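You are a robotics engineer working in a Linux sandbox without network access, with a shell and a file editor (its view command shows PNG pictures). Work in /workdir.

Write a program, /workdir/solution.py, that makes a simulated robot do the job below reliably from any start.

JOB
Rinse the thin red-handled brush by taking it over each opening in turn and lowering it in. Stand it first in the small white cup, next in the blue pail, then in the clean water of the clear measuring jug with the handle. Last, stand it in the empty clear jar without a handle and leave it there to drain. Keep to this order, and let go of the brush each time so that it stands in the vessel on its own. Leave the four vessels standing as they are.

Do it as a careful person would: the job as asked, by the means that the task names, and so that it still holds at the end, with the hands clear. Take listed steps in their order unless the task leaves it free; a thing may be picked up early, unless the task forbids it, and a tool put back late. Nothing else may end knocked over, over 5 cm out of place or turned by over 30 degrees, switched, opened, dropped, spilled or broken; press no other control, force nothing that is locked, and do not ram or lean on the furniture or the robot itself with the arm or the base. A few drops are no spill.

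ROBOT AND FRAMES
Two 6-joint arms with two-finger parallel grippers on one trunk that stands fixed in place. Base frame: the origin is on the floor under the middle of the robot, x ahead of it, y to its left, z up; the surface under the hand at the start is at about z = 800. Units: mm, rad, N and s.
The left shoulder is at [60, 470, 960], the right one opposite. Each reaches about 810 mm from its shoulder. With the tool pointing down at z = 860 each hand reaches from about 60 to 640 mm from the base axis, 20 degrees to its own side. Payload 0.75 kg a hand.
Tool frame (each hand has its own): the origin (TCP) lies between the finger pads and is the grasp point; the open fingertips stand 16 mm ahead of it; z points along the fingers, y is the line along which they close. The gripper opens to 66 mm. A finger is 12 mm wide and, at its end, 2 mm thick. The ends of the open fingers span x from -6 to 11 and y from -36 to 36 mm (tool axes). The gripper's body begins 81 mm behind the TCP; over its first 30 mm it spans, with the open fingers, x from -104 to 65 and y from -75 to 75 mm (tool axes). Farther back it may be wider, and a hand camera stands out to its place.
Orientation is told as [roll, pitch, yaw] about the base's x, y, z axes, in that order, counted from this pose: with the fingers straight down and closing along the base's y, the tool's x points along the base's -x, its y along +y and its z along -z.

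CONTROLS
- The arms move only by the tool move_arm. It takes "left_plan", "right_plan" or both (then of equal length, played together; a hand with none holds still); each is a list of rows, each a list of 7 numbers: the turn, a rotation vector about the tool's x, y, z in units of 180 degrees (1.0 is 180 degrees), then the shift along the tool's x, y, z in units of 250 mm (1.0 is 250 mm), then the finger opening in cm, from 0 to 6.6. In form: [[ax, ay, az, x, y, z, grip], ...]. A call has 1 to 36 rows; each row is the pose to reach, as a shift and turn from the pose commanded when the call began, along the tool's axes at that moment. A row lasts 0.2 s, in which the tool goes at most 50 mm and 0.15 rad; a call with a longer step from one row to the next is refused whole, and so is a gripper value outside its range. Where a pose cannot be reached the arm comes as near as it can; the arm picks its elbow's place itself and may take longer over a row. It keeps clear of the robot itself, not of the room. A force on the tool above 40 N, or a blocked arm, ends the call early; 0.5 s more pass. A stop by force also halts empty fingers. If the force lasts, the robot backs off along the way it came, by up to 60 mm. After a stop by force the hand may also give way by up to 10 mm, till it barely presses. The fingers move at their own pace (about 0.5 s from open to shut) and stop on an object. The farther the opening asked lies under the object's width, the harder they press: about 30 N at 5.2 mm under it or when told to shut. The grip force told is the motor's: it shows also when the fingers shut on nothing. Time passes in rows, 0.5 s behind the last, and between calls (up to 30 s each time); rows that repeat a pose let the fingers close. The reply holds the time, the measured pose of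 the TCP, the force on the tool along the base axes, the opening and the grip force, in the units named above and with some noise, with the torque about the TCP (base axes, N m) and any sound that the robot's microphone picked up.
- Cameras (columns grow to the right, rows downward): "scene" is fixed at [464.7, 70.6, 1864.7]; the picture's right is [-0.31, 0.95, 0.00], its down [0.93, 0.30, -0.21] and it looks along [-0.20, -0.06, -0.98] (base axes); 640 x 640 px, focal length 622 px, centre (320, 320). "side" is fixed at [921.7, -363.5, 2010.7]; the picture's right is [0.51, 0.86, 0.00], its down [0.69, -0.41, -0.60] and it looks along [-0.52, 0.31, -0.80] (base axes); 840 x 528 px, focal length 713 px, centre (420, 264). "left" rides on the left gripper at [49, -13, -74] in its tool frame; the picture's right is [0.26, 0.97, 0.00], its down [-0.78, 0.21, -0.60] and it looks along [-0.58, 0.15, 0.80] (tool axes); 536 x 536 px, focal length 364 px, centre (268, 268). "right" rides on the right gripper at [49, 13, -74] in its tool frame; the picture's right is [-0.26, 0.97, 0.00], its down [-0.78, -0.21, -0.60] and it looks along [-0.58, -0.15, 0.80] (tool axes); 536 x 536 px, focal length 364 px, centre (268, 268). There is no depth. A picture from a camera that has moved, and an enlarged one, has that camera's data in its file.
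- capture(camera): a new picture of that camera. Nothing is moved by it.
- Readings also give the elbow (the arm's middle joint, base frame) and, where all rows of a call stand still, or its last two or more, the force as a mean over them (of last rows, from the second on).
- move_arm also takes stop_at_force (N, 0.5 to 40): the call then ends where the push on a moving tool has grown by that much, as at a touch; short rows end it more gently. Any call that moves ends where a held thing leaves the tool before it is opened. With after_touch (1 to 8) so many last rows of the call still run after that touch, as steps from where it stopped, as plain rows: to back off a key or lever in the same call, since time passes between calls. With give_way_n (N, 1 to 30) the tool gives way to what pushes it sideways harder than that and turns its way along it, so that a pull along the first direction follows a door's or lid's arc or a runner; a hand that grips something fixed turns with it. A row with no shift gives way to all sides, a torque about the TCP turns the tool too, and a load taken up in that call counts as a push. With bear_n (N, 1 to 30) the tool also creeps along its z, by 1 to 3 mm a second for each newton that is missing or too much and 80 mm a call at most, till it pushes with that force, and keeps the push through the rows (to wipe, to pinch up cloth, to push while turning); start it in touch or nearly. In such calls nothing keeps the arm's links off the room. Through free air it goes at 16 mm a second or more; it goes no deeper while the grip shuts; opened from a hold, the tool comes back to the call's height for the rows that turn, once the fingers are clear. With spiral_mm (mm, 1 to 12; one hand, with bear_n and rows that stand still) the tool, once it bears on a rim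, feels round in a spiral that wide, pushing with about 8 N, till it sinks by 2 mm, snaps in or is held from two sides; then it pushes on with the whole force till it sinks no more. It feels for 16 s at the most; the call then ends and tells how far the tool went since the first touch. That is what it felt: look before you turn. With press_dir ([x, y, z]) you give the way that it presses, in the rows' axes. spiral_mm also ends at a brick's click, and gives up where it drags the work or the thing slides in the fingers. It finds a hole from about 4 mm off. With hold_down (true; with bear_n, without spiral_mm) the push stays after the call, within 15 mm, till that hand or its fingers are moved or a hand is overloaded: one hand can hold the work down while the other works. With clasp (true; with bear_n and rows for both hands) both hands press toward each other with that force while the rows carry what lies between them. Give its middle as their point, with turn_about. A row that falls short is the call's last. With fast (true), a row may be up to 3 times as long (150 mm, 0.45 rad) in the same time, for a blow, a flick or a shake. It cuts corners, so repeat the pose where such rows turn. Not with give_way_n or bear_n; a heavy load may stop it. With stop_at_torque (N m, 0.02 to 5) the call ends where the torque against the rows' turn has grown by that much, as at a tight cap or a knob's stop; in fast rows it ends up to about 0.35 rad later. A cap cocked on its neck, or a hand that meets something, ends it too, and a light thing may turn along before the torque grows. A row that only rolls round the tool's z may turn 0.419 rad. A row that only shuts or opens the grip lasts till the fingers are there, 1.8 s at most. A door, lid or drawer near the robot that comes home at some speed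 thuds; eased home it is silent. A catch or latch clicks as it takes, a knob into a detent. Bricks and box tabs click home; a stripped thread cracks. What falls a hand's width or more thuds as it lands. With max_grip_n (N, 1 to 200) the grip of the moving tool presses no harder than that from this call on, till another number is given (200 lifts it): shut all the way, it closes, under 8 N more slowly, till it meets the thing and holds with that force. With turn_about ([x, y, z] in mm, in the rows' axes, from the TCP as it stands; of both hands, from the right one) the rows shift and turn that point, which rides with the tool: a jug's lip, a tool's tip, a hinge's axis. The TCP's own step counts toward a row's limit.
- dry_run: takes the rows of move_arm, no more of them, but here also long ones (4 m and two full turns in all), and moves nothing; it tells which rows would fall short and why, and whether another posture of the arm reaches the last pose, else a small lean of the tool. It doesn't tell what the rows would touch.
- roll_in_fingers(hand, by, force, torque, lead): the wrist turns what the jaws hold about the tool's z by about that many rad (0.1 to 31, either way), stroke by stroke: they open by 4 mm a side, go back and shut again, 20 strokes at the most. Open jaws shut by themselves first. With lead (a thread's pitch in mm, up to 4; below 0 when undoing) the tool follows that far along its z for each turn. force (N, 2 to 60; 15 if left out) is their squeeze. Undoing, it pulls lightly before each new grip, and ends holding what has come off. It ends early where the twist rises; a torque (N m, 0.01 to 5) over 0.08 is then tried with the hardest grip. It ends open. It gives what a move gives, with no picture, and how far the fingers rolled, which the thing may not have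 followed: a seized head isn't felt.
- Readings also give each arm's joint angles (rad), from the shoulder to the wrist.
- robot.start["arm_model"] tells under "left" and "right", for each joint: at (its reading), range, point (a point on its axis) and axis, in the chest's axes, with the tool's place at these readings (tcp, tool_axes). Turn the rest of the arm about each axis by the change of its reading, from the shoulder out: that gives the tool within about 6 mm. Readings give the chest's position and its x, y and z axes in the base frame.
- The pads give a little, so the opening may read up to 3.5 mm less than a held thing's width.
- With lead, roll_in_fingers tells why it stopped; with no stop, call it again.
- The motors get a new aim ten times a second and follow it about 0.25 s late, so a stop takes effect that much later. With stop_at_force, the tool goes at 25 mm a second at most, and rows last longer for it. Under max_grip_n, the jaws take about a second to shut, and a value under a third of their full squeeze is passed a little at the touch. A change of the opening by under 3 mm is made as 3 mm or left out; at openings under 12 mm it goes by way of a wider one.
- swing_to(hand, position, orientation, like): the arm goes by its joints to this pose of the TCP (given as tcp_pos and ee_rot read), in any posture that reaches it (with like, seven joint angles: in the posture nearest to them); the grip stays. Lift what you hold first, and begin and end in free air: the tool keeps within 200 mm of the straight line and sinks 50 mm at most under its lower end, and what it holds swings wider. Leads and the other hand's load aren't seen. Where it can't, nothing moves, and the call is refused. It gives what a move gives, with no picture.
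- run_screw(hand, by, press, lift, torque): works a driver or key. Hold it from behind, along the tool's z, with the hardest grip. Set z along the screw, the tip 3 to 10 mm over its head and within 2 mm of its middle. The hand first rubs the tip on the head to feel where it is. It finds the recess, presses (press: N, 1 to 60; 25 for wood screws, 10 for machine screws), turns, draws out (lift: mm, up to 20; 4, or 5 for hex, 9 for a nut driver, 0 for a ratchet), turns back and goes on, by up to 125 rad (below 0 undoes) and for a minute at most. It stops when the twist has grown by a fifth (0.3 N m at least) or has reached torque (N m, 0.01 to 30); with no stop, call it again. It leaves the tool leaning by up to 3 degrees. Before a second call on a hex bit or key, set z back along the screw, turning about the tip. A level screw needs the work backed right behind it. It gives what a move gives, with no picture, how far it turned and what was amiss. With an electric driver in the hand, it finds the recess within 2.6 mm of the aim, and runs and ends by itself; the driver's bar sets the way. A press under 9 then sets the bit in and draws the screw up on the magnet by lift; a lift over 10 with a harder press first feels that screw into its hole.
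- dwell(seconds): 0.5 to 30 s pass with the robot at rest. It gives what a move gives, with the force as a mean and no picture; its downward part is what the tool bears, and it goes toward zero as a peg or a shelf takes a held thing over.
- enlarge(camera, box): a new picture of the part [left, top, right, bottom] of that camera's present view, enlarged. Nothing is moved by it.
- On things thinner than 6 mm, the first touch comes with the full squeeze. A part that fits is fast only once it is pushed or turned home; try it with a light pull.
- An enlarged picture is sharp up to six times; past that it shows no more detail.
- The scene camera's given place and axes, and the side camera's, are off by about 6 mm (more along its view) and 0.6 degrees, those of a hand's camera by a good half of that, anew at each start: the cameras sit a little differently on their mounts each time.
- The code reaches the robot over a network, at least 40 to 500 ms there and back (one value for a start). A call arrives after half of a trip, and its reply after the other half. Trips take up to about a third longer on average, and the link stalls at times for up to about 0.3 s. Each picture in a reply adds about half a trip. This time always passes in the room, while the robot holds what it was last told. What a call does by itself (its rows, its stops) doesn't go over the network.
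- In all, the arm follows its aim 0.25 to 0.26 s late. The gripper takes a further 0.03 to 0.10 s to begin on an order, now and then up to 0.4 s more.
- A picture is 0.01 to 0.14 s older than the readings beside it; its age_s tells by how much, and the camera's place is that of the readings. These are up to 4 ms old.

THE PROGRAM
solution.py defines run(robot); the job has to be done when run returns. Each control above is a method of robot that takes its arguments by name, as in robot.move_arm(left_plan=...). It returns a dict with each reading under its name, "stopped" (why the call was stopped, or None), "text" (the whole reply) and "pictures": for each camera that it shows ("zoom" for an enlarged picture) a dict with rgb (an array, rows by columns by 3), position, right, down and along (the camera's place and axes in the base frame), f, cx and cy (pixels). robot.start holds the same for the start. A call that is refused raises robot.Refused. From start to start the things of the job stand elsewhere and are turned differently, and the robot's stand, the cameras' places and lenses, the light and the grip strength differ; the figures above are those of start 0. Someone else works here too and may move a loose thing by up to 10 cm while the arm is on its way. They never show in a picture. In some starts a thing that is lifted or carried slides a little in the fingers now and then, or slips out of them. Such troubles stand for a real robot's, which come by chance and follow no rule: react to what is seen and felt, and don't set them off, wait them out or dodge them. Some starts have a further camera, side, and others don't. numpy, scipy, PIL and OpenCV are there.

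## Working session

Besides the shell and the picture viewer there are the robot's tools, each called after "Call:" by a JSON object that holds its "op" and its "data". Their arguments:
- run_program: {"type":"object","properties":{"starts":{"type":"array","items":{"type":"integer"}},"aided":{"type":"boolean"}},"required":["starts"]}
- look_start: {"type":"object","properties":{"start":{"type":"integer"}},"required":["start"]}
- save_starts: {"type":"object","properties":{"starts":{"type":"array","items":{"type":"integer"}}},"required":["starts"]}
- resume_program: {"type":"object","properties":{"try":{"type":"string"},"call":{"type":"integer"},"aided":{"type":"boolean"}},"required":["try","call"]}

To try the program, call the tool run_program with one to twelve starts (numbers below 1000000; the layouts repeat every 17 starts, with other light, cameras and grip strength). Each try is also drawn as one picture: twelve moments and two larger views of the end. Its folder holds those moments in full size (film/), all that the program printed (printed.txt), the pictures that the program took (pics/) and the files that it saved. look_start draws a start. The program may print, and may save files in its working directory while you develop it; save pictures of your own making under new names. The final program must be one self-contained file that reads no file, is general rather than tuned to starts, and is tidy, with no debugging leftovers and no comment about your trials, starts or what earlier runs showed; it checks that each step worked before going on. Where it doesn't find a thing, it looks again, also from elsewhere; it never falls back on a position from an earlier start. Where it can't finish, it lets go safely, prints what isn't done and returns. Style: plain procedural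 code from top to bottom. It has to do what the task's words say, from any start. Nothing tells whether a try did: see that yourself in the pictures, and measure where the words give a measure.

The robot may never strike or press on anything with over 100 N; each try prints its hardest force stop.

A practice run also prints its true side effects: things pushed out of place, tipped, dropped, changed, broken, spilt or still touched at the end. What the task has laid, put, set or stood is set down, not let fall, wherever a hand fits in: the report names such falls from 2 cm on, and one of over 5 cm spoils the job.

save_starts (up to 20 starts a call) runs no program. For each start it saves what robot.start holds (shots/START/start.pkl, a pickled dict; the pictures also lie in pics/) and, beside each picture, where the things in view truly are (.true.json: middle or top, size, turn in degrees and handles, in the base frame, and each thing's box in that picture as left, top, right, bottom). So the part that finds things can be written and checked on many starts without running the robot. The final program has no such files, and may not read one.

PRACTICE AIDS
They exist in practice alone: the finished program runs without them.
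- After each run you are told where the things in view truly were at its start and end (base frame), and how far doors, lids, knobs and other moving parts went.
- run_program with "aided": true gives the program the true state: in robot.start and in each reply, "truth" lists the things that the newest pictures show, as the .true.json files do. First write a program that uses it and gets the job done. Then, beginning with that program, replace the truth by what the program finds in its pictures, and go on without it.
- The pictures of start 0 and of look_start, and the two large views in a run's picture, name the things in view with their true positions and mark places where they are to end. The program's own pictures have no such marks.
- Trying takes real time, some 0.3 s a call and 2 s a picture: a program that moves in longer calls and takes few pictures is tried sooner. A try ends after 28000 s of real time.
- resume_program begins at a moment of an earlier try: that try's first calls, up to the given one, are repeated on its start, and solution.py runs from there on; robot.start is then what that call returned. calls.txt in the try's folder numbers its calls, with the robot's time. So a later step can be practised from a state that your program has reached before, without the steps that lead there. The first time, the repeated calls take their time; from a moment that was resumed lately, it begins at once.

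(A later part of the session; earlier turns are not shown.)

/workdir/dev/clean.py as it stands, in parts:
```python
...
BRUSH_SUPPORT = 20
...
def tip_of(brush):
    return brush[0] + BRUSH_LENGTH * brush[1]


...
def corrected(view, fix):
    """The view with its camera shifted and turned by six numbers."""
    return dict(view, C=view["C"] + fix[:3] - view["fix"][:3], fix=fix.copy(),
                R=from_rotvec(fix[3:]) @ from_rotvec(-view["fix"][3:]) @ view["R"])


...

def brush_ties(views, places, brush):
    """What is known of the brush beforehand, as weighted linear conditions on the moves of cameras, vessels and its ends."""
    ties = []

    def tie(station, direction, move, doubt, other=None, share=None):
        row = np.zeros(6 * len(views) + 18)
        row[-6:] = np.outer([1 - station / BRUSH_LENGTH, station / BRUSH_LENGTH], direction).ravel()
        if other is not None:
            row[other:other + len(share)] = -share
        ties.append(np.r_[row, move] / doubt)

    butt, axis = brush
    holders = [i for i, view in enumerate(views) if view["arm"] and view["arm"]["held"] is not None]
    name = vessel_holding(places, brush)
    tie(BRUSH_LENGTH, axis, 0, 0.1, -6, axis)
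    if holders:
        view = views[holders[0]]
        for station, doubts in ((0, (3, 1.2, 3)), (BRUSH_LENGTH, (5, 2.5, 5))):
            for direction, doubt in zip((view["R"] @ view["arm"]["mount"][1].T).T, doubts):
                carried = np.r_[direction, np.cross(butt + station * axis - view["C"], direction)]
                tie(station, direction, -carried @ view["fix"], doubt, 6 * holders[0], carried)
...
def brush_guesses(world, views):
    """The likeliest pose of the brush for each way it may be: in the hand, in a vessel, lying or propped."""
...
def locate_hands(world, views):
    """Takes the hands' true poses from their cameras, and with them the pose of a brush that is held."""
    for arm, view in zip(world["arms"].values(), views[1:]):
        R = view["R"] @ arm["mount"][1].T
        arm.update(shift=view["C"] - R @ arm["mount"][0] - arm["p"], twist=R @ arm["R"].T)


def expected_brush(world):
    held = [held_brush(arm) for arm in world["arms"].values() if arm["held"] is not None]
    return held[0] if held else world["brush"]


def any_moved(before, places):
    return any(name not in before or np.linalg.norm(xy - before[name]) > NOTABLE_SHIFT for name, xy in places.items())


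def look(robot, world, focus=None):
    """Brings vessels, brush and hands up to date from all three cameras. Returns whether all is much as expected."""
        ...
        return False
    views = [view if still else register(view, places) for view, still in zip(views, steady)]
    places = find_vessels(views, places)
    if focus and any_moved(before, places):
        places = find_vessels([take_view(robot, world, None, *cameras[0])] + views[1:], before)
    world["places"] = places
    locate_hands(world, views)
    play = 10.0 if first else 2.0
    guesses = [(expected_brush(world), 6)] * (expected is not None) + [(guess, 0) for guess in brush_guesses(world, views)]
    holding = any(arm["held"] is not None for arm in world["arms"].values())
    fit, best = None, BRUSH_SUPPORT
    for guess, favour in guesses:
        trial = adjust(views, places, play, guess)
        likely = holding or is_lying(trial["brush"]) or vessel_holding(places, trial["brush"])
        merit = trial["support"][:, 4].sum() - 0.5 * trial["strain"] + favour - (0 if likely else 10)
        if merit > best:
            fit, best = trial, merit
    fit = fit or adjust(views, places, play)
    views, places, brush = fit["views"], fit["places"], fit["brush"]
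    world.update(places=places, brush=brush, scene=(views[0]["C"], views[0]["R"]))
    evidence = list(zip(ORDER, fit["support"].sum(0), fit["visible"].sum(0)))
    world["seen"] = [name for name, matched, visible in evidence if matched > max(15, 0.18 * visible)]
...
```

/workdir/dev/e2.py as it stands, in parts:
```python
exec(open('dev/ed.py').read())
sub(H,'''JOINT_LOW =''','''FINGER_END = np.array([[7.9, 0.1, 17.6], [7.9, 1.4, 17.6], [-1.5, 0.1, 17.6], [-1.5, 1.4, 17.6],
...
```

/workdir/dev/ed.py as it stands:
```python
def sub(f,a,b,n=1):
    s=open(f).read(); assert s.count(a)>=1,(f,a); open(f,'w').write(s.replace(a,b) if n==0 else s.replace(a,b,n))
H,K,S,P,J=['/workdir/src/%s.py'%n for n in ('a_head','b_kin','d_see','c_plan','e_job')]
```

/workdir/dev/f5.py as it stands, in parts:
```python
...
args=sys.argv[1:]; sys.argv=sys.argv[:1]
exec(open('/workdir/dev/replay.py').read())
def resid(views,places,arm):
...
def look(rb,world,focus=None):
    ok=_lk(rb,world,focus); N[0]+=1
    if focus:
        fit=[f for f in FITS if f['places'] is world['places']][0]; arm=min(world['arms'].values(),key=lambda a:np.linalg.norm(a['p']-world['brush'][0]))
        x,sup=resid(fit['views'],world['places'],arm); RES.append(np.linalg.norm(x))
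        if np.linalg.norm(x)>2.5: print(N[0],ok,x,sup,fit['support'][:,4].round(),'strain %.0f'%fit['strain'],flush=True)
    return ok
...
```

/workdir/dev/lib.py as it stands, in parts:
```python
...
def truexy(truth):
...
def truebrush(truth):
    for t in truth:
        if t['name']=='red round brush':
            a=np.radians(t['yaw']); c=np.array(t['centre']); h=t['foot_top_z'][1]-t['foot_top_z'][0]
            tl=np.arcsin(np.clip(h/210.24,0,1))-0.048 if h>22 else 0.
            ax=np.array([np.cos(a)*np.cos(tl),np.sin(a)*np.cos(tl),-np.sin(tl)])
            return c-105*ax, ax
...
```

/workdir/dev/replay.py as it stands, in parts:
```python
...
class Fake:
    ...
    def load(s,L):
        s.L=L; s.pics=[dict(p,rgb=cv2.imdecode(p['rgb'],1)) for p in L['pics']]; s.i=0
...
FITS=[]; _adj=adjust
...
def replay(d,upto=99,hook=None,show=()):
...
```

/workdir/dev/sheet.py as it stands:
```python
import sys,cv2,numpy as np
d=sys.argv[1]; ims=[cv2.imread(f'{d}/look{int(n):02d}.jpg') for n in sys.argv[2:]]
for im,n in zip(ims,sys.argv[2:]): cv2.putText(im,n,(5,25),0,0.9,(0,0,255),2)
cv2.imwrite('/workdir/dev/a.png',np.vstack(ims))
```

```bash
cd /workdir && cat > dev/d1.py <<'EOF'
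import sys
d=sys.argv[1]; upto=int(sys.argv[2]); sys.argv=sys.argv[:1]
exec(open('/workdir/dev/replay.py').read())
np.set_printoptions(precision=2)
for r in replay(d,upto):
    np.set_printoptions(precision=2)
    print(r['n'],'err',r.get('err'),'scene',r['fix'][0],'R',r['fix'][1],'L',r['fix'][2],'doubt',np.array(r['doubt'])*1000,'strain %.0f'%r['strain'],r.get('alts'))
EOF
timeout 500 python dev/d1.py runs/022_start4050 15 | tr -s ' ' > dev/o1.txt & timeout 500 python dev/d1.py runs/014_start4020 9 | tr -s ' ' > dev/o2.txt; wait; cat dev/o1.txt dev/o2.txt
```

```text
1 err [-0.7 -1.07 -0.39 -0.68 -1.07 -0.29] scene [-1.71 0.98 -0.89 0.14 -0.28 0.39] R [ -8.17 -10.91 4.74 -2.47 0.25 -2.35] L [-0.82 -7.88 -0.88 3.2 1.47 -2.61] doubt [10. 59. 59.] strain 10 [(98, 1, 10), (61, 275, 10)]
2 err [-0.58 -0.88 -0.41 -0.48 -0.88 -0.29] scene [-0.13 -0.09 0.09 -0.01 -0. 0. ] R [ 0.11 0.21 0.04 0.02 -0.02 -0.02] L [ 0.74 0.21 -0.86 0.65 -0.77 -0.11] doubt [ 0.7 3.2 16.17] strain 3 [(99, 1, 3), (99, 1, 3), (64, 275, 2)]
3 err [ 0.22 -0.33 -0.41 -0.71 -0.33 -0.21] scene [ 0.3 -0.15 -0.63 -0.01 -0.02 -0.01] R [-6. 2.82 -2.61 -0.89 0.38 0.07] L [-0.47 0.09 -0.68 -0.02 0.06 0.05] doubt [ 0.7 23. 3.15] strain 9 [(112, 1, 9), (112, 1, 9), (38, 87, 12), (62, 273, 8)]
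4 err [ 0.56 -0.13 -0.24 -0.59 -0.14 -0.14] scene [ 0.21 0.07 -0.51 0. -0.02 -0. ] R [-3.66 0.65 -2.12 -0.04 0.13 0.03] L [-0.15 -0.21 -0.45 -0.03 -0.1 0.04] doubt [ 0.7 15. 3.1] strain 5 [(107, 1, 5), (108, 1, 5), (43, 274, 6)]
5 err [ 1.17 -1.79 -0.3 0.43 -1.79 -0.3 ] scene [ 0.16 0.15 -0.51 0.01 -0.01 -0.02] R [-2.27 -1.68 -0.18 0.06 0.2 -0.2 ] L [-0.22 -0.1 -0.45 -0.01 -0.05 0.12] doubt [ 0.7 15. 3.08] strain 4 [(52, 2, 4), (36, 276, 5), (42, 82, 6), (52, 2, 4)]
6 err [-0.7 -0.78 -0.34 0.46 -0.78 -0.35] scene [-0.13 0.11 0.24 0.01 -0. 0.01] R [-1.4 -0.08 0.28 -0.08 -0.26 -0.27] L [ 0.98 -1.36 0.47 -0.06 0.32 -0.19] doubt [ 0.7 23. 17.23] strain 4 [(94, 1, 4), (94, 1, 4), (67, 275, 3)]
7 err [-0.61 -0.75 -0.32 0.51 -0.75 -0.33] scene [-0.29 -0.08 0.19 -0.01 -0. -0. ] R [ 0.38 0.12 0.08 0.02 0.08 -0. ] L [ 1.04 0.52 -0.57 0.5 -0.59 -0.1 ] doubt [ 0.7 3.05 16.97] strain 3 [(99, 1, 3), (99, 1, 3), (65, 275, 2)]
8 err [ 0.6 -0.41 -0.24 0.48 -0.41 -0.13] scene [ 0.29 -0.05 -0.38 -0. -0.03 -0.02] R [-4.52 3.15 -2.92 -0.57 0.28 0.12] L [-0.61 -0.18 -0.37 -0.1 0.06 0.17] doubt [ 0.7 23. 3.12] strain 8 [(112, 1, 8), (112, 1, 8), (20, 143, 10), (61, 273, 8)]
9 err [ 0.6 -0.09 -0.23 0.49 -0.09 -0.1 ] scene [ 0.15 -0.04 -0.37 0. -0.02 -0. ] R [-2.92 0.93 -2.39 -0.13 0.14 0.16] L [-0.08 -0.05 -0.48 0.07 -0.05 0.06] doubt [ 0.7 15. 3.08] strain 5 [(108, 1, 5), (109, 1, 5), (40, 89, 5), (64, 274, 4)]
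10 err [ 0.83 1.14 0.25 -0.41 1.16 1.02] scene [ 0.13 -0.01 -0.05 0. -0.01 -0. ] R [-2.58 1.17 -0.23 0.44 -0.29 0.07] L [-0.02 -0.01 -0.26 -0.07 -0.01 0.05] doubt [ 0.7 15. 3.1] strain 4 [(91, 1, 4), (79, 4, 6)]
11 err [ 5.91 -2.37 8.11 3.84 -6.39 7.96] scene [ 0.02 -0.57 -0.54 -0.03 -0.01 -0. ] R [ 1.54 3.61 1. -0.54 -0.12 1.12] L [-0.1 0.41 0.32 -0.06 0.02 0.03] doubt [ 0.7 23. 3.02] strain 10 [(60, 8, 10), (57, 8, 10)]
12 err [ 6. -3.72 8.4 4.32 -6.04 8.53] scene [-0.06 -0.18 -0.32 -0. 0. -0. ] R [-0.32 2.09 0.05 0.01 0.47 0.53] L [ 0.15 -0.14 0.23 -0.02 0.1 0.08] doubt [ 0.7 15. 3.05] strain 5 [(70, 9, 5), (70, 9, 5)]
13 err [ 5.48 -2.98 8.46 3.53 -5.62 8.64] scene [ 0.03 -0.15 -0.2 -0. -0.01 -0. ] R [0.05 1.66 0.69 0.1 0.14 0.39] L [ 0.08 -0.18 -0.06 0.01 0.05 0.05] doubt [ 0.7 15. 3.05] strain 3 [(68, 10, 7), (73, 9, 3)]
14 err [-4.16 1.8 4.53 -6.69 2.43 6.25] scene [ 0.04 -0.08 -0.19 0. -0.01 -0. ] R [-2.41 3.34 -1.59 0.68 0.37 0.44] L [ 0.01 -0.12 -0.03 0.01 -0.04 0.03] doubt [ 0.7 15. 3.05] strain 7 [(59, 11, 9), (84, 7, 7)]
15 err [-12.5 4.36 -0.15 -13.88 2. 0.6 ] scene [ 0.31 -0.33 -0.07 -0.01 -0.02 -0.01] R [-4.66 4.53 -3.63 0.05 0.23 0.96] L [-0.04 0.04 0.27 -0.01 -0.05 0.03] doubt [ 0.7 16.5 3.05] strain 17 [(101, 14, 17), (105, 14, 16)]
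1 err [-1.15 0.42 -0.28 -0.47 0.42 -0.35] scene [ 0.34 -3.13 17.34 -0.12 0.18 0.11] R [ 2.1 -1.84 5.15 -0.94 1.01 -2.3 ] L [ 6.02 8.43 -0.17 -0.79 -0.21 1.77] doubt [10. 59. 59.] strain 12 [(98, 1, 12), (69, 274, 11)]
2 err [-1.51 0.42 -0.27 -0.75 0.42 -0.26] scene [-0.06 0. 0.12 -0.01 0. -0.01] R [ 0.15 0.04 -0.19 -0.03 0.13 0.05] L [-1.08 0.28 -0.55 -0.72 0.04 0.08] doubt [ 0.7 3.17 18.1 ] strain 4 [(119, 2, 4), (119, 2, 4), (81, 274, 2)]
3 err [-1. 2.93 -0.34 -0.5 2.93 -0.28] scene [ 0. -0.06 -0.89 -0.02 0. -0. ] R [-1.4 2.89 -3.76 -0.13 -0.59 0.02] L [ 0.08 -0.2 -0.13 0.05 0.08 0.04] doubt [ 0.7 23. 3.15] strain 5 [(93, 3, 5), (93, 3, 5), (28, 92, 8), (35, 270, 5)]
4 err [-0.98 2.09 -0.46 -0.58 2.09 -0.26] scene [ 0.01 0.1 -0.58 -0. 0. 0. ] R [-0.49 1.93 -1. -0.15 -0.3 0.12] L [ 0.14 -0.31 -0.21 -0.05 0.04 0.02] doubt [ 0.7 15. 3.05] strain 3 [(90, 2, 3), (90, 2, 3), (43, 273, 2)]
5 err [-0.18 0.25 1.74 -1.12 0.24 -0.28] scene [-0.09 0.09 -0.42 -0. 0.01 0. ] R [ 0.16 1.09 -2.52 -0.43 0.13 0.09] L [ 0.24 -0.23 0.12 0.02 0.04 -0.01] doubt [ 0.7 15. 3.15] strain 4 [(83, 2, 4), (79, 6, 4)]
6 err [ 4.77 -2.7 7.33 3.07 -3.04 8.02] scene [ 0.1 0.02 -0.21 0.01 -0.01 -0.01] R [-3.64 3.48 7.16 0.03 -0.68 1.36] L [-0.08 -0.43 0.17 -0.02 0.05 0.05] doubt [ 0.7 23. 3.02] strain 17 [(90, 8, 18), (97, 8, 17)]
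7 err [ 1.39 -1.41 -0.37 -1.58 0.28 1.5 ] scene [ 0.1 -0. 0.01 0.01 -0.01 -0.01] R [-0.33 2.6 -3.17 0.43 0.61 0.22] L [-0.24 -0.2 0.15 0.01 -0.02 0.08] doubt [ 0.7 15. 3.05] strain 12 [(94, 2, 12), (84, 3, 10)]
8 err [-0.84 0.72 0.07 -1.09 2.04 0.54] scene [ 0.04 -0.07 -0.06 -0. -0. 0. ] R [-0.07 2.66 -2.2 0.3 -0.34 -0.12] L [ 0.01 -0.14 0.04 0.03 -0. -0.07] doubt [ 0.7 15. 3. ] strain 6 [(103, 2, 6), (96, 2, 6)]
9 err [-0.22 -0.45 0.56 0.02 -1. 0.22] scene [ 0.1 -0.15 -0.13 -0.01 -0. 0.01] R [-0.76 2.06 -3.44 -0.54 -0.77 0.34] L [ 0.15 -0.11 0.11 0.09 -0.06 -0.02] doubt [ 0.7 15. 3.05] strain 8 [(114, 1, 8), (114, 1, 9), (114, 1, 8)]
```

```bash
cd /workdir && cat > dev/d2.py <<'EOF'
# unchained: every held look, with extra trials slid along the brush
import sys
part=int(sys.argv[1]); sys.argv=sys.argv[:1]
exec(open('/workdir/dev/replay.py').read())
ARGS=[]; _a2=adjust
def adjust(views,*a):
    if len(views)>1: ARGS.append((views,)+a)
    return _a2(views,*a)
files=sorted(glob.glob('runs/022_*/look*.pkl')+glob.glob('runs/018_*/look*.pkl')+glob.glob('runs/017_*/look*.pkl')+glob.glob('runs/014_start4020/look0*.pkl'))[part::2]
out=[]; lens={}
for f in files:
    L=pickle.load(open(f,'rb')); world=L['world']; d=os.path.dirname(f)
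    if all(a['held'] is None for a in world['arms'].values()): continue
    tr=list(L['truth'].values()); tb,tx=truebrush(tr),truexy(tr)
    if tb is None or not tx: continue
    rb=Fake(None)
    if d not in lens: rb.load(pickle.load(open(d+'/look01.pkl','rb'))); lens={d:dict(zip(('scene','right','left'),rb.pics))}
    rb.start['pictures']=lens[d]; rb.load(L); FITS.clear(); ARGS.clear(); world.setdefault('gone',[])
    look(rb,world,L['focus'])
    if len(ARGS[0])<4: continue
    views,places,play,guess=ARGS[0]; n0=len([x for x in FITS if x['brush'] is not None]); fits=[x for x in FITS if x['brush'] is not None]
    for dist in (-9,9):
        move=np.r_[dist*guess[1],0,0,0]
        vs=[corrected(v,v['fix']+move) if v['arm'] and v['arm']['held'] is not None else v for v in views]
        fits.append(_adj(vs,places,play,(guess[0]+move[:3],guess[1])))
    T=[]
    for x in fits:
        g=np.r_[np.median([x['places'][v]-tx[v] for v in tx],0),0]; b=x['brush']
        T.append(dict(sup=x['support'].copy(),strain=x['strain'],err=np.r_[b[0]-tb[0]-g,tip_of(b)-tip_of(tb)-g]))
    out.append(dict(f=f,n0=n0,T=T,axis=tb[1],doubt=[v['doubt'][3] for v in views if v['arm'] and v['arm']['held'] is not None]))
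    if len(out)%10==0: pickle.dump(out,open(f'dev/d2_{part}.pkl','wb'))
pickle.dump(out,open(f'dev/d2_{part}.pkl','wb')); print('done',len(out))
EOF
(timeout 3000 python dev/d2.py 0 > dev/o1.txt 2>&1 &  timeout 3000 python dev/d2.py 1 > dev/o2.txt 2>&1; wait; cat dev/o1.txt dev/o2.txt)
```

```text
Still running in the background as job /tmp/bash_jobs.1000/2957b35193b4 (pid 11059).
```

```bash
cd /workdir; J=/tmp/bash_jobs.1000/2957b35193b4; cat $J/rc $J/stdout $J/stderr 2>/dev/null; cat dev/o1.txt dev/o2.txt; pgrep -af d2.py; ls -la dev/d2_*.pkl
```

```text
0
done 269
done 276
done 269
done 276
-rw-r--r-- 1 agent agent 313318 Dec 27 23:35 dev/d2_0.pkl
-rw-r--r-- 1 agent agent 321466 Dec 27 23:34 dev/d2_1.pkl
```

```bash
cd /workdir && cat > dev/d3.py <<'EOF'
import pickle,numpy as np
np.set_printoptions(precision=1,suppress=True,linewidth=200)
R=sum([pickle.load(open(f'dev/d2_{i}.pkl','rb')) for i in (0,1)],[])
R=[r for r in R if not('4034' in r['f'] and int(r['f'].split('look')[1][:2])<17)]
def choose(r,extra,fav):
    m=[t['sup'][:,4].sum()-0.5*t['strain']+(6 if i==0 else fav if i>=r['n0'] else 0) for i,t in enumerate(r['T'])]
    if not extra: m=m[:r['n0']]
    return int(np.argmax(m))
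for extra,fav in ((0,0),(1,0),(1,3),(1,6)):
    E=np.array([r['T'][choose(r,extra,fav)]['err'] for r in R]); al=np.array([e[3:]@r['axis'] for e,r in zip(E,R)])
    n=np.linalg.norm(E[:,3:],axis=1)
    print(extra,fav,len(R),'used',sum(choose(r,extra,fav)>=r['n0'] for r in R),'along rms %.2f'%np.sqrt((al**2).mean()),np.percentile(al,[0,1,5,50,95,99,100]),'tip',np.percentile(n,[50,90,97,99,100]),'z',np.percentile(E[:,5],[0,1,50,99,100]))
for r in R:
    a,b=choose(r,0,0),choose(r,1,3)
    ea,eb=r['T'][a]['err'][3:],r['T'][b]['err'][3:]
    if abs(ea@r['axis'])>4.5 or abs(np.linalg.norm(ea)-np.linalg.norm(eb))>2:
        print(r['f'][5:-4],'doubt %.0f'%(r['doubt'][0]*1000),a,ea,'->',b,eb,[(round(t['sup'][:,4].sum()),round(t['strain']),round(t['err'][3:]@r['axis'])) for t in r['T']])
EOF
python dev/d3.py
```

```text
0 0 541 used 0 along rms 2.45 [-41.4  -7.4  -2.2   0.5   2.2   3.1   3.8] tip [ 2.5  4.3  5.9 10.5 93.7] z [-3.9 -2.4  0.3  7.5 93.5]
1 0 541 used 4 along rms 2.37 [-41.4  -6.   -2.1   0.5   2.2   3.2   3.8] tip [ 2.5  4.3  5.6  9.  93.7] z [-3.9 -2.4  0.3  6.7 93.5]
1 3 541 used 5 along rms 2.34 [-41.4  -4.   -2.1   0.5   2.2   3.2   3.8] tip [ 2.5  4.3  5.6  9.  93.7] z [-3.9 -2.7  0.3  6.7 93.5]
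1 6 541 used 10 along rms 2.30 [-41.4  -4.   -2.1   0.5   2.2   3.3   3.8] tip [ 2.5  4.3  5.7  8.7 93.7] z [-3.9 -2.7  0.3  6.7 93.5]
017_start4027/look07 doubt 23 0 [ 2.1 -2.2 35. ] -> 0 [ 2.1 -2.2 35. ] [(22, 3, -7), (24, 3, -3), (22, 4, -9), (23, 5, -4)]
022_start4050/look11 doubt 23 0 [ 4.4 -6.1  7.8] -> 3 [ 0.2 -4.6 -2. ] [(60, 10, -10), (57, 10, -10), (58, 13, -17), (81, 15, 1)]
022_start4050/look13 doubt 15 1 [ 5.3 -6.5  8.6] -> 1 [ 5.3 -6.5  8.6] [(67, 7, -12), (73, 3, -11), (58, 12, -14), (76, 15, -2)]
014_start4020/look06 doubt 23 0 [  4.9 -10.3   5.5] -> 3 [  2.2 -11.3  -3.8] [(72, 10, -10), (46, 3, -10), (55, 16, -18), (81, 17, 0)]
017_start4030/look07 doubt 23 0 [-5.6 -1.7 93.5] -> 0 [-5.6 -1.7 93.5] [(65, 5, -41), (66, 5, -41), (61, 8, -48), (63, 9, -37)]
022_start4050/look12 doubt 15 0 [ 5.4 -6.5  8.4] -> 3 [ 1.9 -3.6  0.3] [(67, 5, -11), (67, 5, -11), (66, 9, -15), (82, 18, -2)]
022_start4050/look14 doubt 15 1 [ 3.5 -2.3  6.2] -> 1 [ 3.5 -2.3  6.2] [(59, 9, -7), (84, 7, -7), (57, 10, -10), (53, 19, -2)]
022_start4050/look16 doubt 23 0 [-3.9 -0.8  4.3] -> 2 [-2.9 -2.4  8.3] [(66, 10, -2), (58, 11, 2), (72, 11, -3), (70, 9, 5)]
022_start4057/look27 doubt 10 0 [-1.3  1.2  9.8] -> 0 [-1.3  1.2  9.8] [(20, 8, -7), (18, 6, 34), (25, 28, -11), (22, 20, 1)]
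```

```bash
cd /workdir && for d in 017_start4027 017_start4030; do echo $d; grep -n -E -A3 "HARNESS|LOOK [678] " runs/$d/log.txt | cut -c1-250 | head -24; done; timeout 100 python dev/sheet.py runs/017_start4030 6 7 8
```

```text
017_start4027
1:  0   0.0 HARNESS [] [np.int64(2), np.int64(4), np.int64(10)]
2-  1   4.4 travel right True q [-0.4  0.1  1.3  0.6  2.  -1.8] err [ 2.5 -0.4 -2.6] margin 2 
3-  3  10.7 travel left True q [ 0.4  0.1  1.3 -0.6  2.   1.8] err [ 0.2  0.7 -1.6] margin 230 
4-  8  13.6 LOOK 1 False t5.6 sup [[49, 208, 111, 74], [49, 131, 88, 59], [28, 161, 95, 84]] brush [44, 49, 22] others [58, 86] strain 7 vis [1003  854  892] seen cup,pail,jug,jar
--
37: 39  74.9 HARNESS SHOVE cup [75.2  5.5]
38- 39  74.9 plan_stance cup: [0. 6. 0.] 
39- 41  84.8 travel right True q [ 0.5  0.5  1.3 -0.4  0.8 -2.5] err [ 1.4 -1.6 -1.6] margin 2 
40: 45  86.2 LOOK 6 True t2.8 sup [[0, 179, 5, 0], [0, 0, 0, 0], [0, 124, 3, 0]] brush [38, 18, 46] others [102] strain 3 vis [320  44 388] seen pail GONEcup
41-            right fix [-0.1  2.5 -1.4  0.1 -0.3  0.2] held [113.   -0.1 -28.7] -68 tipshift [ 0.7  0.8 -1.3] w 8.5
42-            tip [ 584.6 -230.5  908.7] lean 27 in None ERR butt [-74.3  -3.4  -0.8] tip [-76.   -5.4   0. ] gauge [69.8  6.3] truetip [ 79.8   6.6 108.7]
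43- 46  95.8 travel right True q [-0.4  0.1  1.2  0.5  2.  -1.8] err [ 0.  -1.  -0.1] margin 1 
--
45: 51  99.8 LOOK 7 False t1.6 sup [[48, 200, 109, 78], [24, 15, 7, 0], [27, 162, 109, 81]] brush [0, 22, 0] others [23] strain 3 vis [1005  203  910] seen cup,pail,jug,jar MOVED cup [-75.3  -4.2]
46-            right fix [-2.4  0.5  3.2  0.   0.  -0.7] held [112.6  -0.3 -28.7] -68 tipshift [-0.4 -0.4  0.1] w 8.5
47-            left fix [-0.6 -0.2  0.4 -0.1 -0.2 -0.1]
48-            tip [ 402.4 -409.6 1163. ] lean 98 in None ERR butt [ -1.2  -1.5 -25.5] tip [ 2.1 -1.6 35. ] gauge [-5.5  2.1] truetip [-105.2 -172.1  328. ]
--
52: 56 109.3 LOOK 8 True t1.9 sup [[6, 182, 0, 0], [14, 0, 0, 0], [20, 150, 30, 45]] brush [28, 16, 45] others [88] strain 5 vis [311  19 531] seen cup,pail,jug,jar
53-            right fix [ 0.2  2.2 -2.1  0.4  0.3  0.2] held [112.2  -0.3 -29.4] -67 tipshift [0.3 0.5 0.9] w 8.5
54-            tip [ 506.5 -230.2  901.7] lean 27 in None ERR butt [ 0.7  0.6 -0.7] tip [ 0.1  0.1 -0.5] gauge [-5.5  1.6] truetip [  0.9   6.1 102.3]
55- 57 114.4 slide_to True err [-1.9  2.7 -0.9] 0.5 deg F [-16. -12.  -5.] 
--
91:100 184.8 HARNESS SHOVE pail [10.2 54.1]
017_start4030
1:  0   0.0 HARNESS [] [np.int64(2), np.int64(5), np.int64(7)]
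2-  1   4.3 travel right True q [-0.4  0.1  1.3  0.6  2.  -1.8] err [ 2.  -0.5 -2.9] margin 5 
3-  3   9.9 travel left True q [ 0.4  0.1  1.3 -0.6  2.   1.8] err [ 0.5  0.3 -1.5] margin 225 
4-  8  12.5 LOOK 1 False t5.1 sup [[57, 202, 115, 99], [46, 133, 52, 71], [27, 105, 89, 51]] brush [44, 44, 0] others [55, 59] strain 12 vis [955 833 866] seen cup,pail,jug,jar
--
38: 40  71.3 HARNESS SHOVE cup [72.2 34.9]
39- 40  71.3 plan_stance cup: [315.   6.  15.] 
40- 41  78.9 travel right True q [ 0.7  0.3  1.5 -1.   1.1 -1.4] err [-1.6  0.2  0.8] margin 2 
41: 46  80.1 LOOK 6 True t3.9 sup [[3, 107, 0, 0], [0, 0, 0, 0], [4, 55, 0, 0]] brush [35, 21, 34] others [90] strain 3 vis [258  60 240] seen pail GONEcup
42-            right fix [-0.2  0.4 -2.6 -0.5 -0.   0.9] held [96.3  0.3 -0.4] -81 tipshift [ 0.1 -0.1 -0.6] w 8.8
43-            tip [ 502.5 -241.6  906.1] lean 28 in None ERR butt [-73.9 -35.2   1.7] tip [-72.4 -36.2   0.8] gauge [76.3 31.5] truetip [ 64.6  25.1 105.4]
44- 48  91.2 travel right True q [-0.4  0.   1.3  0.6  1.9 -1.7] err [-0.3 -1.9  1.2] margin 2 
--
46: 53  94.8 LOOK 7 False t1.4 sup [[53, 200, 106, 83], [41, 27, 0, 3], [33, 119, 90, 46]] brush [22, 26, 18] others [65] strain 4 vis [958 190 876] seen cup,pail,jug,jar MOVED jar [-1.3 -2.9] MOVED cup [-72.3 -36.5]
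47-            right fix [-0.1  0.3  3.1  0.1  0.1 -0. ] held [95.4  0.4 -0.2] -81 tipshift [-0.8 -0.6  0.4] w 8.8
48-            left fix [ 1.1 -0.5 -0.4 -0.4  0.3 -0.1]
49-            tip [ 398.7 -392.  1204.6] lean 115 in None ERR butt [ -5.1   2.2 -84. ] tip [-3.   3.2 93.5] gauge [ 4. -5.] truetip [ -36.3 -128.2  311.1]
--
53: 58 102.5 LOOK 8 True t2.9 sup [[1, 62, 0, 0], [12, 0, 0, 0], [40, 93, 0, 0]] brush [41, 21, 28] others [87] strain 6 vis [ 80  18 318] seen cup,pail
54-            right fix [ 2.2  0.1 -2.4 -0.2  0.6 -0.2] held [95.3  0.6 -1.2] -80 tipshift [0.1 1.2 0.9] w 8.8
55-            tip [ 424.2 -268.7  898.1] lean 33 in None ERR butt [-1.3 -1.2 -0.1] tip [-1.7  0.8  0.9] gauge [ 4.8 -4.6] truetip [-12.9  -2.9  97.2]
56- 59 108.1 slide_to True err [1.  0.3 0.1] 0.1 deg F [14. 12. -2.] 
--
112:131 229.5 HARNESS SHOVE pail [20.4 38.4]
```

View /workdir/dev/a.png

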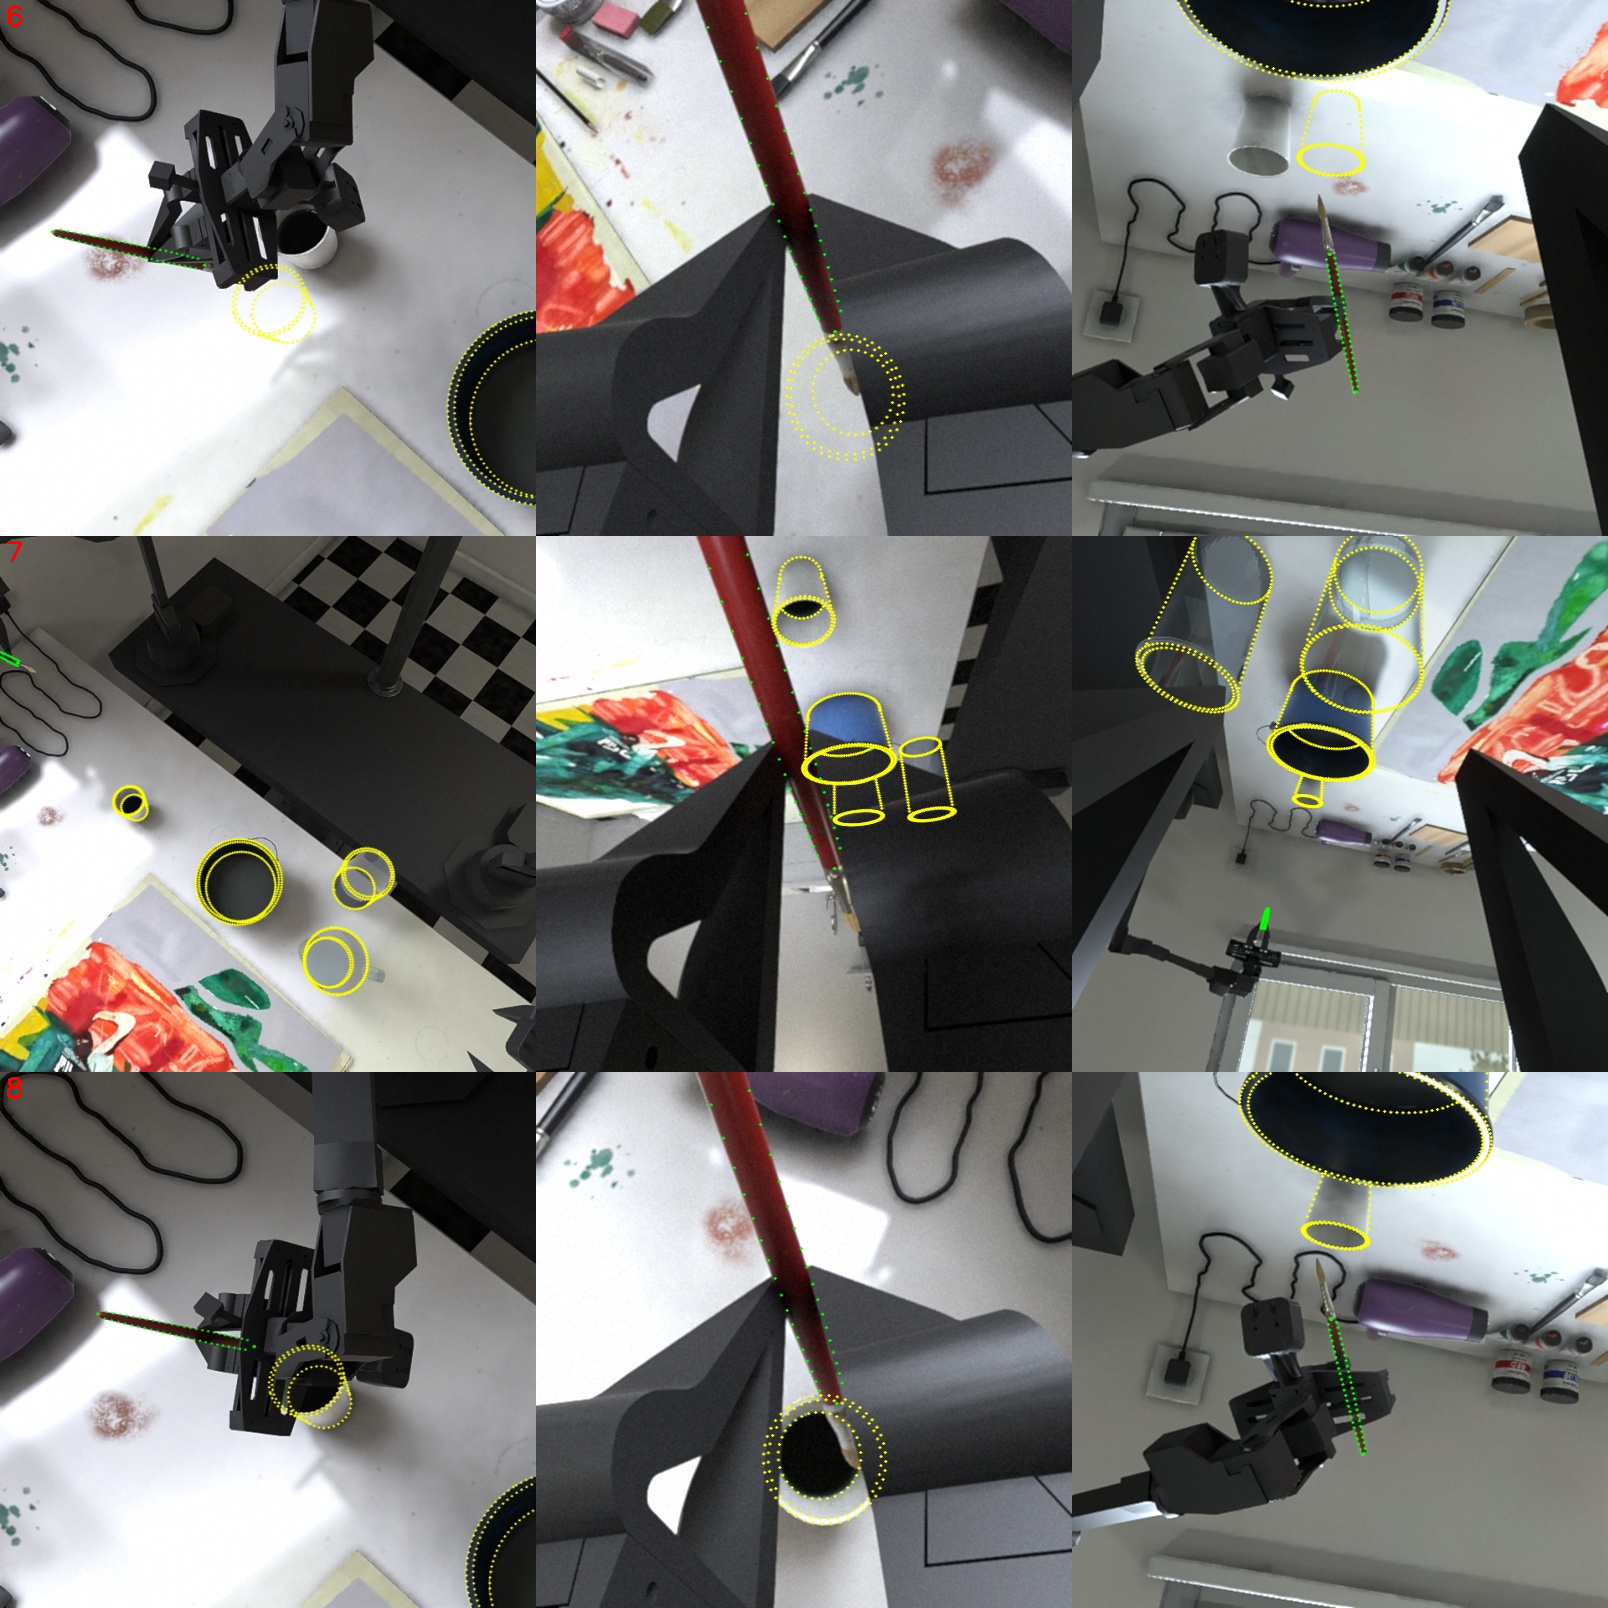

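```bash
cd /workdir && python - <<'EOF'
exec(open('dev/ed.py').read())
sub(S,'''def brush_ties(views, places, brush):''','''def is_holder(view):
    return view["arm"] is not None and view["arm"]["held"] is not None


def brush_ties(views, places, brush):''')
sub(S,'''    holders = [i for i, view in enumerate(views) if view["arm"] and view["arm"]["held"] is not None]''','''    holders = [i for i, view in enumerate(views) if is_holder(view)]''')
sub(S,'''def any_moved(before, places):''','''def starting_points(world, views):
    """Views and poses of the brush from which to begin a fit, each with the favour that it is given."""
    starts, expected = [], expected_brush(world)
    if any(is_holder(view) for view in views):
        # Only the ends of the handle tell where the hand is along the brush, and a fit finds them only from nearby.
        for move in np.outer([-9, 9], expected[1]):
            slid = [corrected(view, view["fix"] + is_holder(view) * np.r_[move, 0, 0, 0]) for view in views]
            starts.append((slid, (expected[0] + move, expected[1]), 3))
    if expected is not None:
        starts.append((views, expected, 6))
    return starts + [(views, guess, 0) for guess in brush_guesses(world, views)]


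def any_moved(before, places):''')
sub(S,'''    guesses = [(expected_brush(world), 6)] * (expected is not None) + [(guess, 0) for guess in brush_guesses(world, views)]
    holding = any(arm["held"] is not None for arm in world["arms"].values())
    fit, best = None, BRUSH_SUPPORT
    for guess, favour in guesses:
        trial = adjust(views, places, play, guess)
''','''    holding = any(is_holder(view) for view in views)
    fit, best = None, BRUSH_SUPPORT
    for trial_views, guess, favour in starting_points(world, views):
        locate_hands(world, trial_views)
        trial = adjust(trial_views, places, play, guess)
''')
EOF
cat > dev/d4.py <<'EOF'
# unchained: the held looks of d2 through the present look()
import sys
part=int(sys.argv[1]); sys.argv=sys.argv[:1]
exec(open('/workdir/dev/replay.py').read())
out=[]; lens={}
for r in pickle.load(open(f'dev/d2_{part}.pkl','rb')):
    f=r['f']; L=pickle.load(open(f,'rb')); world=L['world']; d=os.path.dirname(f)
    tr=list(L['truth'].values()); tb,tx=truebrush(tr),truexy(tr); rb=Fake(None)
    if d not in lens: rb.load(pickle.load(open(d+'/look01.pkl','rb'))); lens={d:dict(zip(('scene','right','left'),rb.pics))}
    rb.start['pictures']=lens[d]; rb.load(L); FITS.clear(); world.setdefault('gone',[])
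    t0=time.process_time(); ok=look(rb,world,L['focus']); T=[]
    for x in FITS:
        if x['brush'] is None: continue
        g=np.r_[np.median([x['places'][v]-tx[v] for v in tx],0),0]; b=x['brush']
        T.append(dict(sup=x['support'].copy(),strain=x['strain'],err=np.r_[b[0]-tb[0]-g,tip_of(b)-tip_of(tb)-g],best=x['places'] is world['places']))
    out.append(dict(r,new=T,ok=ok,t=time.process_time()-t0))
pickle.dump(out,open(f'dev/d4_{part}.pkl','wb')); print('done',len(out))
EOF
(timeout 2000 python dev/d4.py 0 > dev/o1.txt 2>&1 &  timeout 2000 python dev/d4.py 1 > dev/o2.txt 2>&1; wait; cat dev/o1.txt dev/o2.txt)
```

```text
Still running in the background as job /tmp/bash_jobs.1000/e91760b8644f (pid 11259).
```

```bash
cd /workdir && python - <<'EOF'
# estimated height of the bristles at each look while lowering
import glob,re,numpy as np,collections
C=collections.Counter(); first=[]
for d in glob.glob('runs/0[12][1-9]_*')+glob.glob('runs/021_*'):
    if d[5:8] not in('015','016','017','018','021','022'): continue
    t=open(d+'/log.txt').read().replace('\n            ',' | ').split('\n'); seq=None
    for l in t:
        if 'plan_stance' in l or 'transfer' in l:
            if seq and len(seq)>2: C[len(seq)]+=1; first.append(seq[2]); 
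            if seq and len(seq)>3: print(d,seq)
            seq=[] if 'plan_stance' in l else None
        m=re.search(r'held .* tip \[(.*?)\] lean',l)
        if m and seq is not None: seq.append(round(float(m.group(1).split()[2])-802.5,1))
print(C,np.percentile(first,[0,5,50,90,97,99,100]))
EOF
```

```text
runs/015_start3009 [143.6, 27.5, 4.7, 3.6]
runs/015_start3011 [117.2, 25.0, 4.3, 3.9]
runs/022_start4050 [121.2, 23.3, 9.6, 7.5]
Counter({3: 311, 4: 3}) [-8.    -0.935  0.7    2.8    3.861  4.674  9.6  ]
```

```bash
cd /workdir; cat dev/o1.txt dev/o2.txt; cat > dev/d5.py <<'EOF'
import pickle,numpy as np
np.set_printoptions(precision=1,suppress=True,linewidth=200)
R=sum([pickle.load(open(f'dev/d4_{i}.pkl','rb')) for i in (0,1)],[])
n=lambda r:int(r['f'].split('look')[1][:2])
R=[r for r in R if not('4034' in r['f'] and n(r)<17) and not(n(r)==7 and ('4027' in r['f'] or '4030' in r['f']))]
old=lambda r:r['T'][int(np.argmax([t['sup'][:,4].sum()-0.5*t['strain']+6*(i==0) for i,t in enumerate(r['T'][:r['n0']])]))]['err'][3:]
def pick(r):
    k=[i for i,t in enumerate(r['new']) if t['best']]; return k[0] if k else 2
new=lambda r:r['new'][pick(r)]['err'][3:]
for f in (old,new):
    E=np.array([f(r) for r in R]); al=np.array([e@r['axis'] for e,r in zip(E,R)])
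    print(len(R),'along rms %.2f'%np.sqrt((al**2).mean()),np.percentile(al,[0,1,5,50,95,99,100]),'tip',np.percentile(np.linalg.norm(E,axis=1),[50,90,97,99,100]),'z',np.percentile(E[:,2],[0,1,50,99,100]))
print('slid used',sum(pick(r)<2 for r in R),'not found',sum(not any(t['best'] for t in r['new']) for r in R),'not ok',sum(not r['ok'] for r in R),'t',np.mean([r['t'] for r in R]))
for r in R:
    if pick(r)<2 or abs(new(r)@r['axis'])>4.5: print(r['f'][5:-4],r['ok'],old(r),'->',pick(r),new(r),[(round(t['sup'][:,4].sum()),round(t['strain']),round(t['err'][3:]@r['axis'])) for t in r['new']])
EOF
python dev/d5.py
```

```text
done 269
done 276
539 along rms 1.67 [-11.4  -6.1  -2.1   0.5   2.2   3.1   3.8] tip [ 2.5  4.3  5.7  8.7 12.7] z [-3.9 -2.4  0.3  6.1  9.8]
539 along rms 1.51 [-11.4  -3.4  -2.    0.5   2.2   3.    3.8] tip [ 2.5  4.2  5.2  7.4 12. ] z [-3.9 -2.4  0.3  5.3 10.9]
slid used 33 not found 0 not ok 12 t 3.312866333131727
017_start4026/look30 True [-1.2  2.5 -0.5] -> 0 [-2.   2.3 -0.4] [(64, 17, -1), (63, 23, 0), (60, 16, -1), (2, 4, 2)]
017_start4028/look24 True [ 0.8  1.1 -0.7] -> 0 [0.2 2.  0.1] [(92, 3, -1), (89, 5, 3), (86, 2, 1), (91, 2, -1)]
017_start4028/look32 False [ 0.5 -1.9  0.5] -> 0 [ 1.2 -1.8  2.1] [(110, 6, -1), (113, 12, 2), (108, 9, 0), (108, 9, 0)]
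017_start4029/look35 True [ 1.4 -2.4 -0.7] -> 0 [ 0.8 -0.8 -0.5] [(122, 3, 1), (116, 6, 2), (115, 4, 1), (115, 4, 1)]
018_start4035/look35 True [1.  1.9 2.5] -> 0 [ 0.5 -0.3  2.1] [(90, 4, -2), (91, 10, 1), (85, 3, -1), (85, 3, -1)]
018_start4036/look15 True [3.7 2.2 3.8] -> 0 [2.9 1.7 2.8] [(65, 8, 0), (46, 7, 0), (59, 4, 0), (61, 3, 1)]
018_start4039/look21 True [ 1.4 -3.1 -0.2] -> 0 [ 0.2 -2.   1.6] [(86, 6, 0), (72, 11, 4), (77, 2, 2), (76, 3, -3)]
018_start4041/look35 True [ 2.2  0.9 -0.7] -> 1 [ 3.   0.4 -1.7] [(107, 5, 0), (114, 5, 3), (106, 3, 2), (106, 3, 2)]
018_start4043/look06 True [-1.2 -1.8  1.2] -> 1 [-1.  -2.8  0.8] [(75, 8, -13), (104, 11, -1), (92, 12, -7), (102, 12, -1)]
018_start4045/look26 True [ 0.3 -2.   4. ] -> 0 [ 0.3 -0.4 -0.9] [(61, 6, 1), (52, 7, 8), (55, 3, 2), (62, 4, -1)]
018_start4045/look32 True [ 0.6  1.5 -0.7] -> 1 [ 1.1 -0.3  0.8] [(44, 8, -2), (53, 10, 0), (46, 6, -1), (46, 6, -1)]
022_start4050/look11 True [ 4.4 -6.1  7.8] -> 1 [ 0.4 -3.4  0.4] [(59, 12, -12), (86, 13, -1), (60, 10, -10), (57, 10, -10)]
022_start4050/look13 True [ 5.3 -6.5  8.6] -> 3 [ 5.3 -6.5  8.6] [(67, 10, -12), (74, 21, -2), (67, 7, -12), (73, 3, -11)]
022_start4051/look35 True [-0.5  1.1 -0.4] -> 1 [ 0.5  1.1 -0.7] [(89, 9, 0), (98, 9, 1), (91, 5, 0), (91, 5, 0)]
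022_start4053/look38 True [-1.1 -0.4 -1.2] -> 1 [-1.1 -0.4 -1.5] [(97, 6, -1), (98, 6, 2), (89, 4, 1), (93, 3, -1)]
022_start4054/look41 True [1.6 1.3 1.1] -> 1 [0.6 1.  0.8] [(85, 15, -1), (88, 14, 0), (84, 15, 0), (85, 16, -1)]
022_start4056/look06 True [ 4.  -5.4 -0.5] -> 1 [ 3.5 -4.4 -0.9] [(50, 7, -12), (65, 5, -2), (58, 2, -3), (58, 2, -4)]
022_start4056/look28 True [-0.3  0.3 -0.5] -> 0 [-0.5 -0.8  0. ] [(91, 6, 0), (80, 8, 1), (84, 4, 0), (84, 5, -1)]
022_start4057/look28 True [-2.   0.4  1.5] -> 1 [-1.5  0.8  1.1] [(52, 12, -7), (69, 15, -1), (64, 12, -2), (64, 12, -2)]
022_start4058/look20 True [ 2.3 -0.5  1.4] -> 1 [ 3.1 -0.3  0.8] [(86, 11, -5), (105, 8, 2), (97, 8, 1), (100, 9, 2)]
014_start4020/look06 True [  4.9 -10.3   5.5] -> 0 [ 4.1 -5.   7. ] [(88, 17, -9), (61, 12, -1), (72, 10, -10), (46, 3, -10)]
017_start4028/look13 True [4.1 0.2 0.3] -> 1 [ 4.4  0.8 -0.6] [(87, 5, 1), (89, 8, 3), (83, 3, 2), (85, 4, 1)]
017_start4029/look22 True [ 0.5 -0.2 -1.3] -> 1 [ 0.4 -0.4 -1.4] [(108, 9, 1), (117, 12, 1), (111, 10, 1), (111, 8, 1)]
017_start4032/look38 True [-0.1  2.1  1.3] -> 1 [0.1 2.6 0.8] [(107, 8, -1), (114, 11, 0), (109, 9, 0), (109, 9, 0)]
022_start4039/look21 True [ 2.2 -3.8 -0.6] -> 0 [ 0.6 -2.9  0.5] [(82, 6, 1), (69, 8, 6), (74, 2, 3), (77, 3, 2)]
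022_start4050/look12 True [ 5.4 -6.5  8.4] -> 1 [ 1.3 -4.  -0. ] [(69, 6, -13), (81, 22, -1), (67, 5, -11), (67, 5, -11)]
022_start4050/look14 False [ 3.5 -2.3  6.2] -> 3 [ 3.5 -2.3  6.2] [(58, 6, -11), (50, 23, -1), (59, 9, -7), (84, 7, -7)]
022_start4050/look48 True [-1.   4.   1.1] -> 1 [ 0.2 -1.7  1.2] [(101, 9, -4), (115, 7, -1), (105, 9, -2), (105, 9, -2)]
022_start4052/look29 True [ 0.5  0.7 -1.5] -> 1 [ 0.5  1.1 -2.3] [(47, 8, -1), (60, 7, 1), (56, 6, 1), (59, 5, 1)]
022_start4052/look39 True [-0.3 -1.2 -3.3] -> 1 [ 0.3  0.2 -3. ] [(51, 7, -6), (67, 5, 3), (60, 4, 2), (68, 4, 3)]
022_start4053/look07 True [0.4 1.5 0.7] -> 1 [ 0.6  0.1 -0.5] [(87, 13, -1), (93, 7, 0), (89, 6, 0), (89, 7, 0)]
022_start4054/look06 True [-0.3 -3.7  0.7] -> 1 [-1.3  1.4  2. ] [(74, 7, -9), (82, 14, -1), (73, 7, -2), (72, 7, -2)]
022_start4055/look11 True [-1.5  7.   5.2] -> 1 [-1.7  7.3  4.1] [(70, 10, -9), (80, 13, -1), (74, 11, -2), (78, 9, -2)]
022_start4057/look13 True [ 3.1 -2.3 -0.4] -> 1 [ 2.  -1.5 -0.6] [(57, 6, -2), (62, 4, -1), (58, 3, -1), (58, 3, -1)]
022_start4057/look27 True [-1.3  1.2  9.8] -> 1 [ 0.9 -1.  10.9] [(18, 10, -8), (27, 12, -6), (20, 8, -7), (18, 6, 34)]
```

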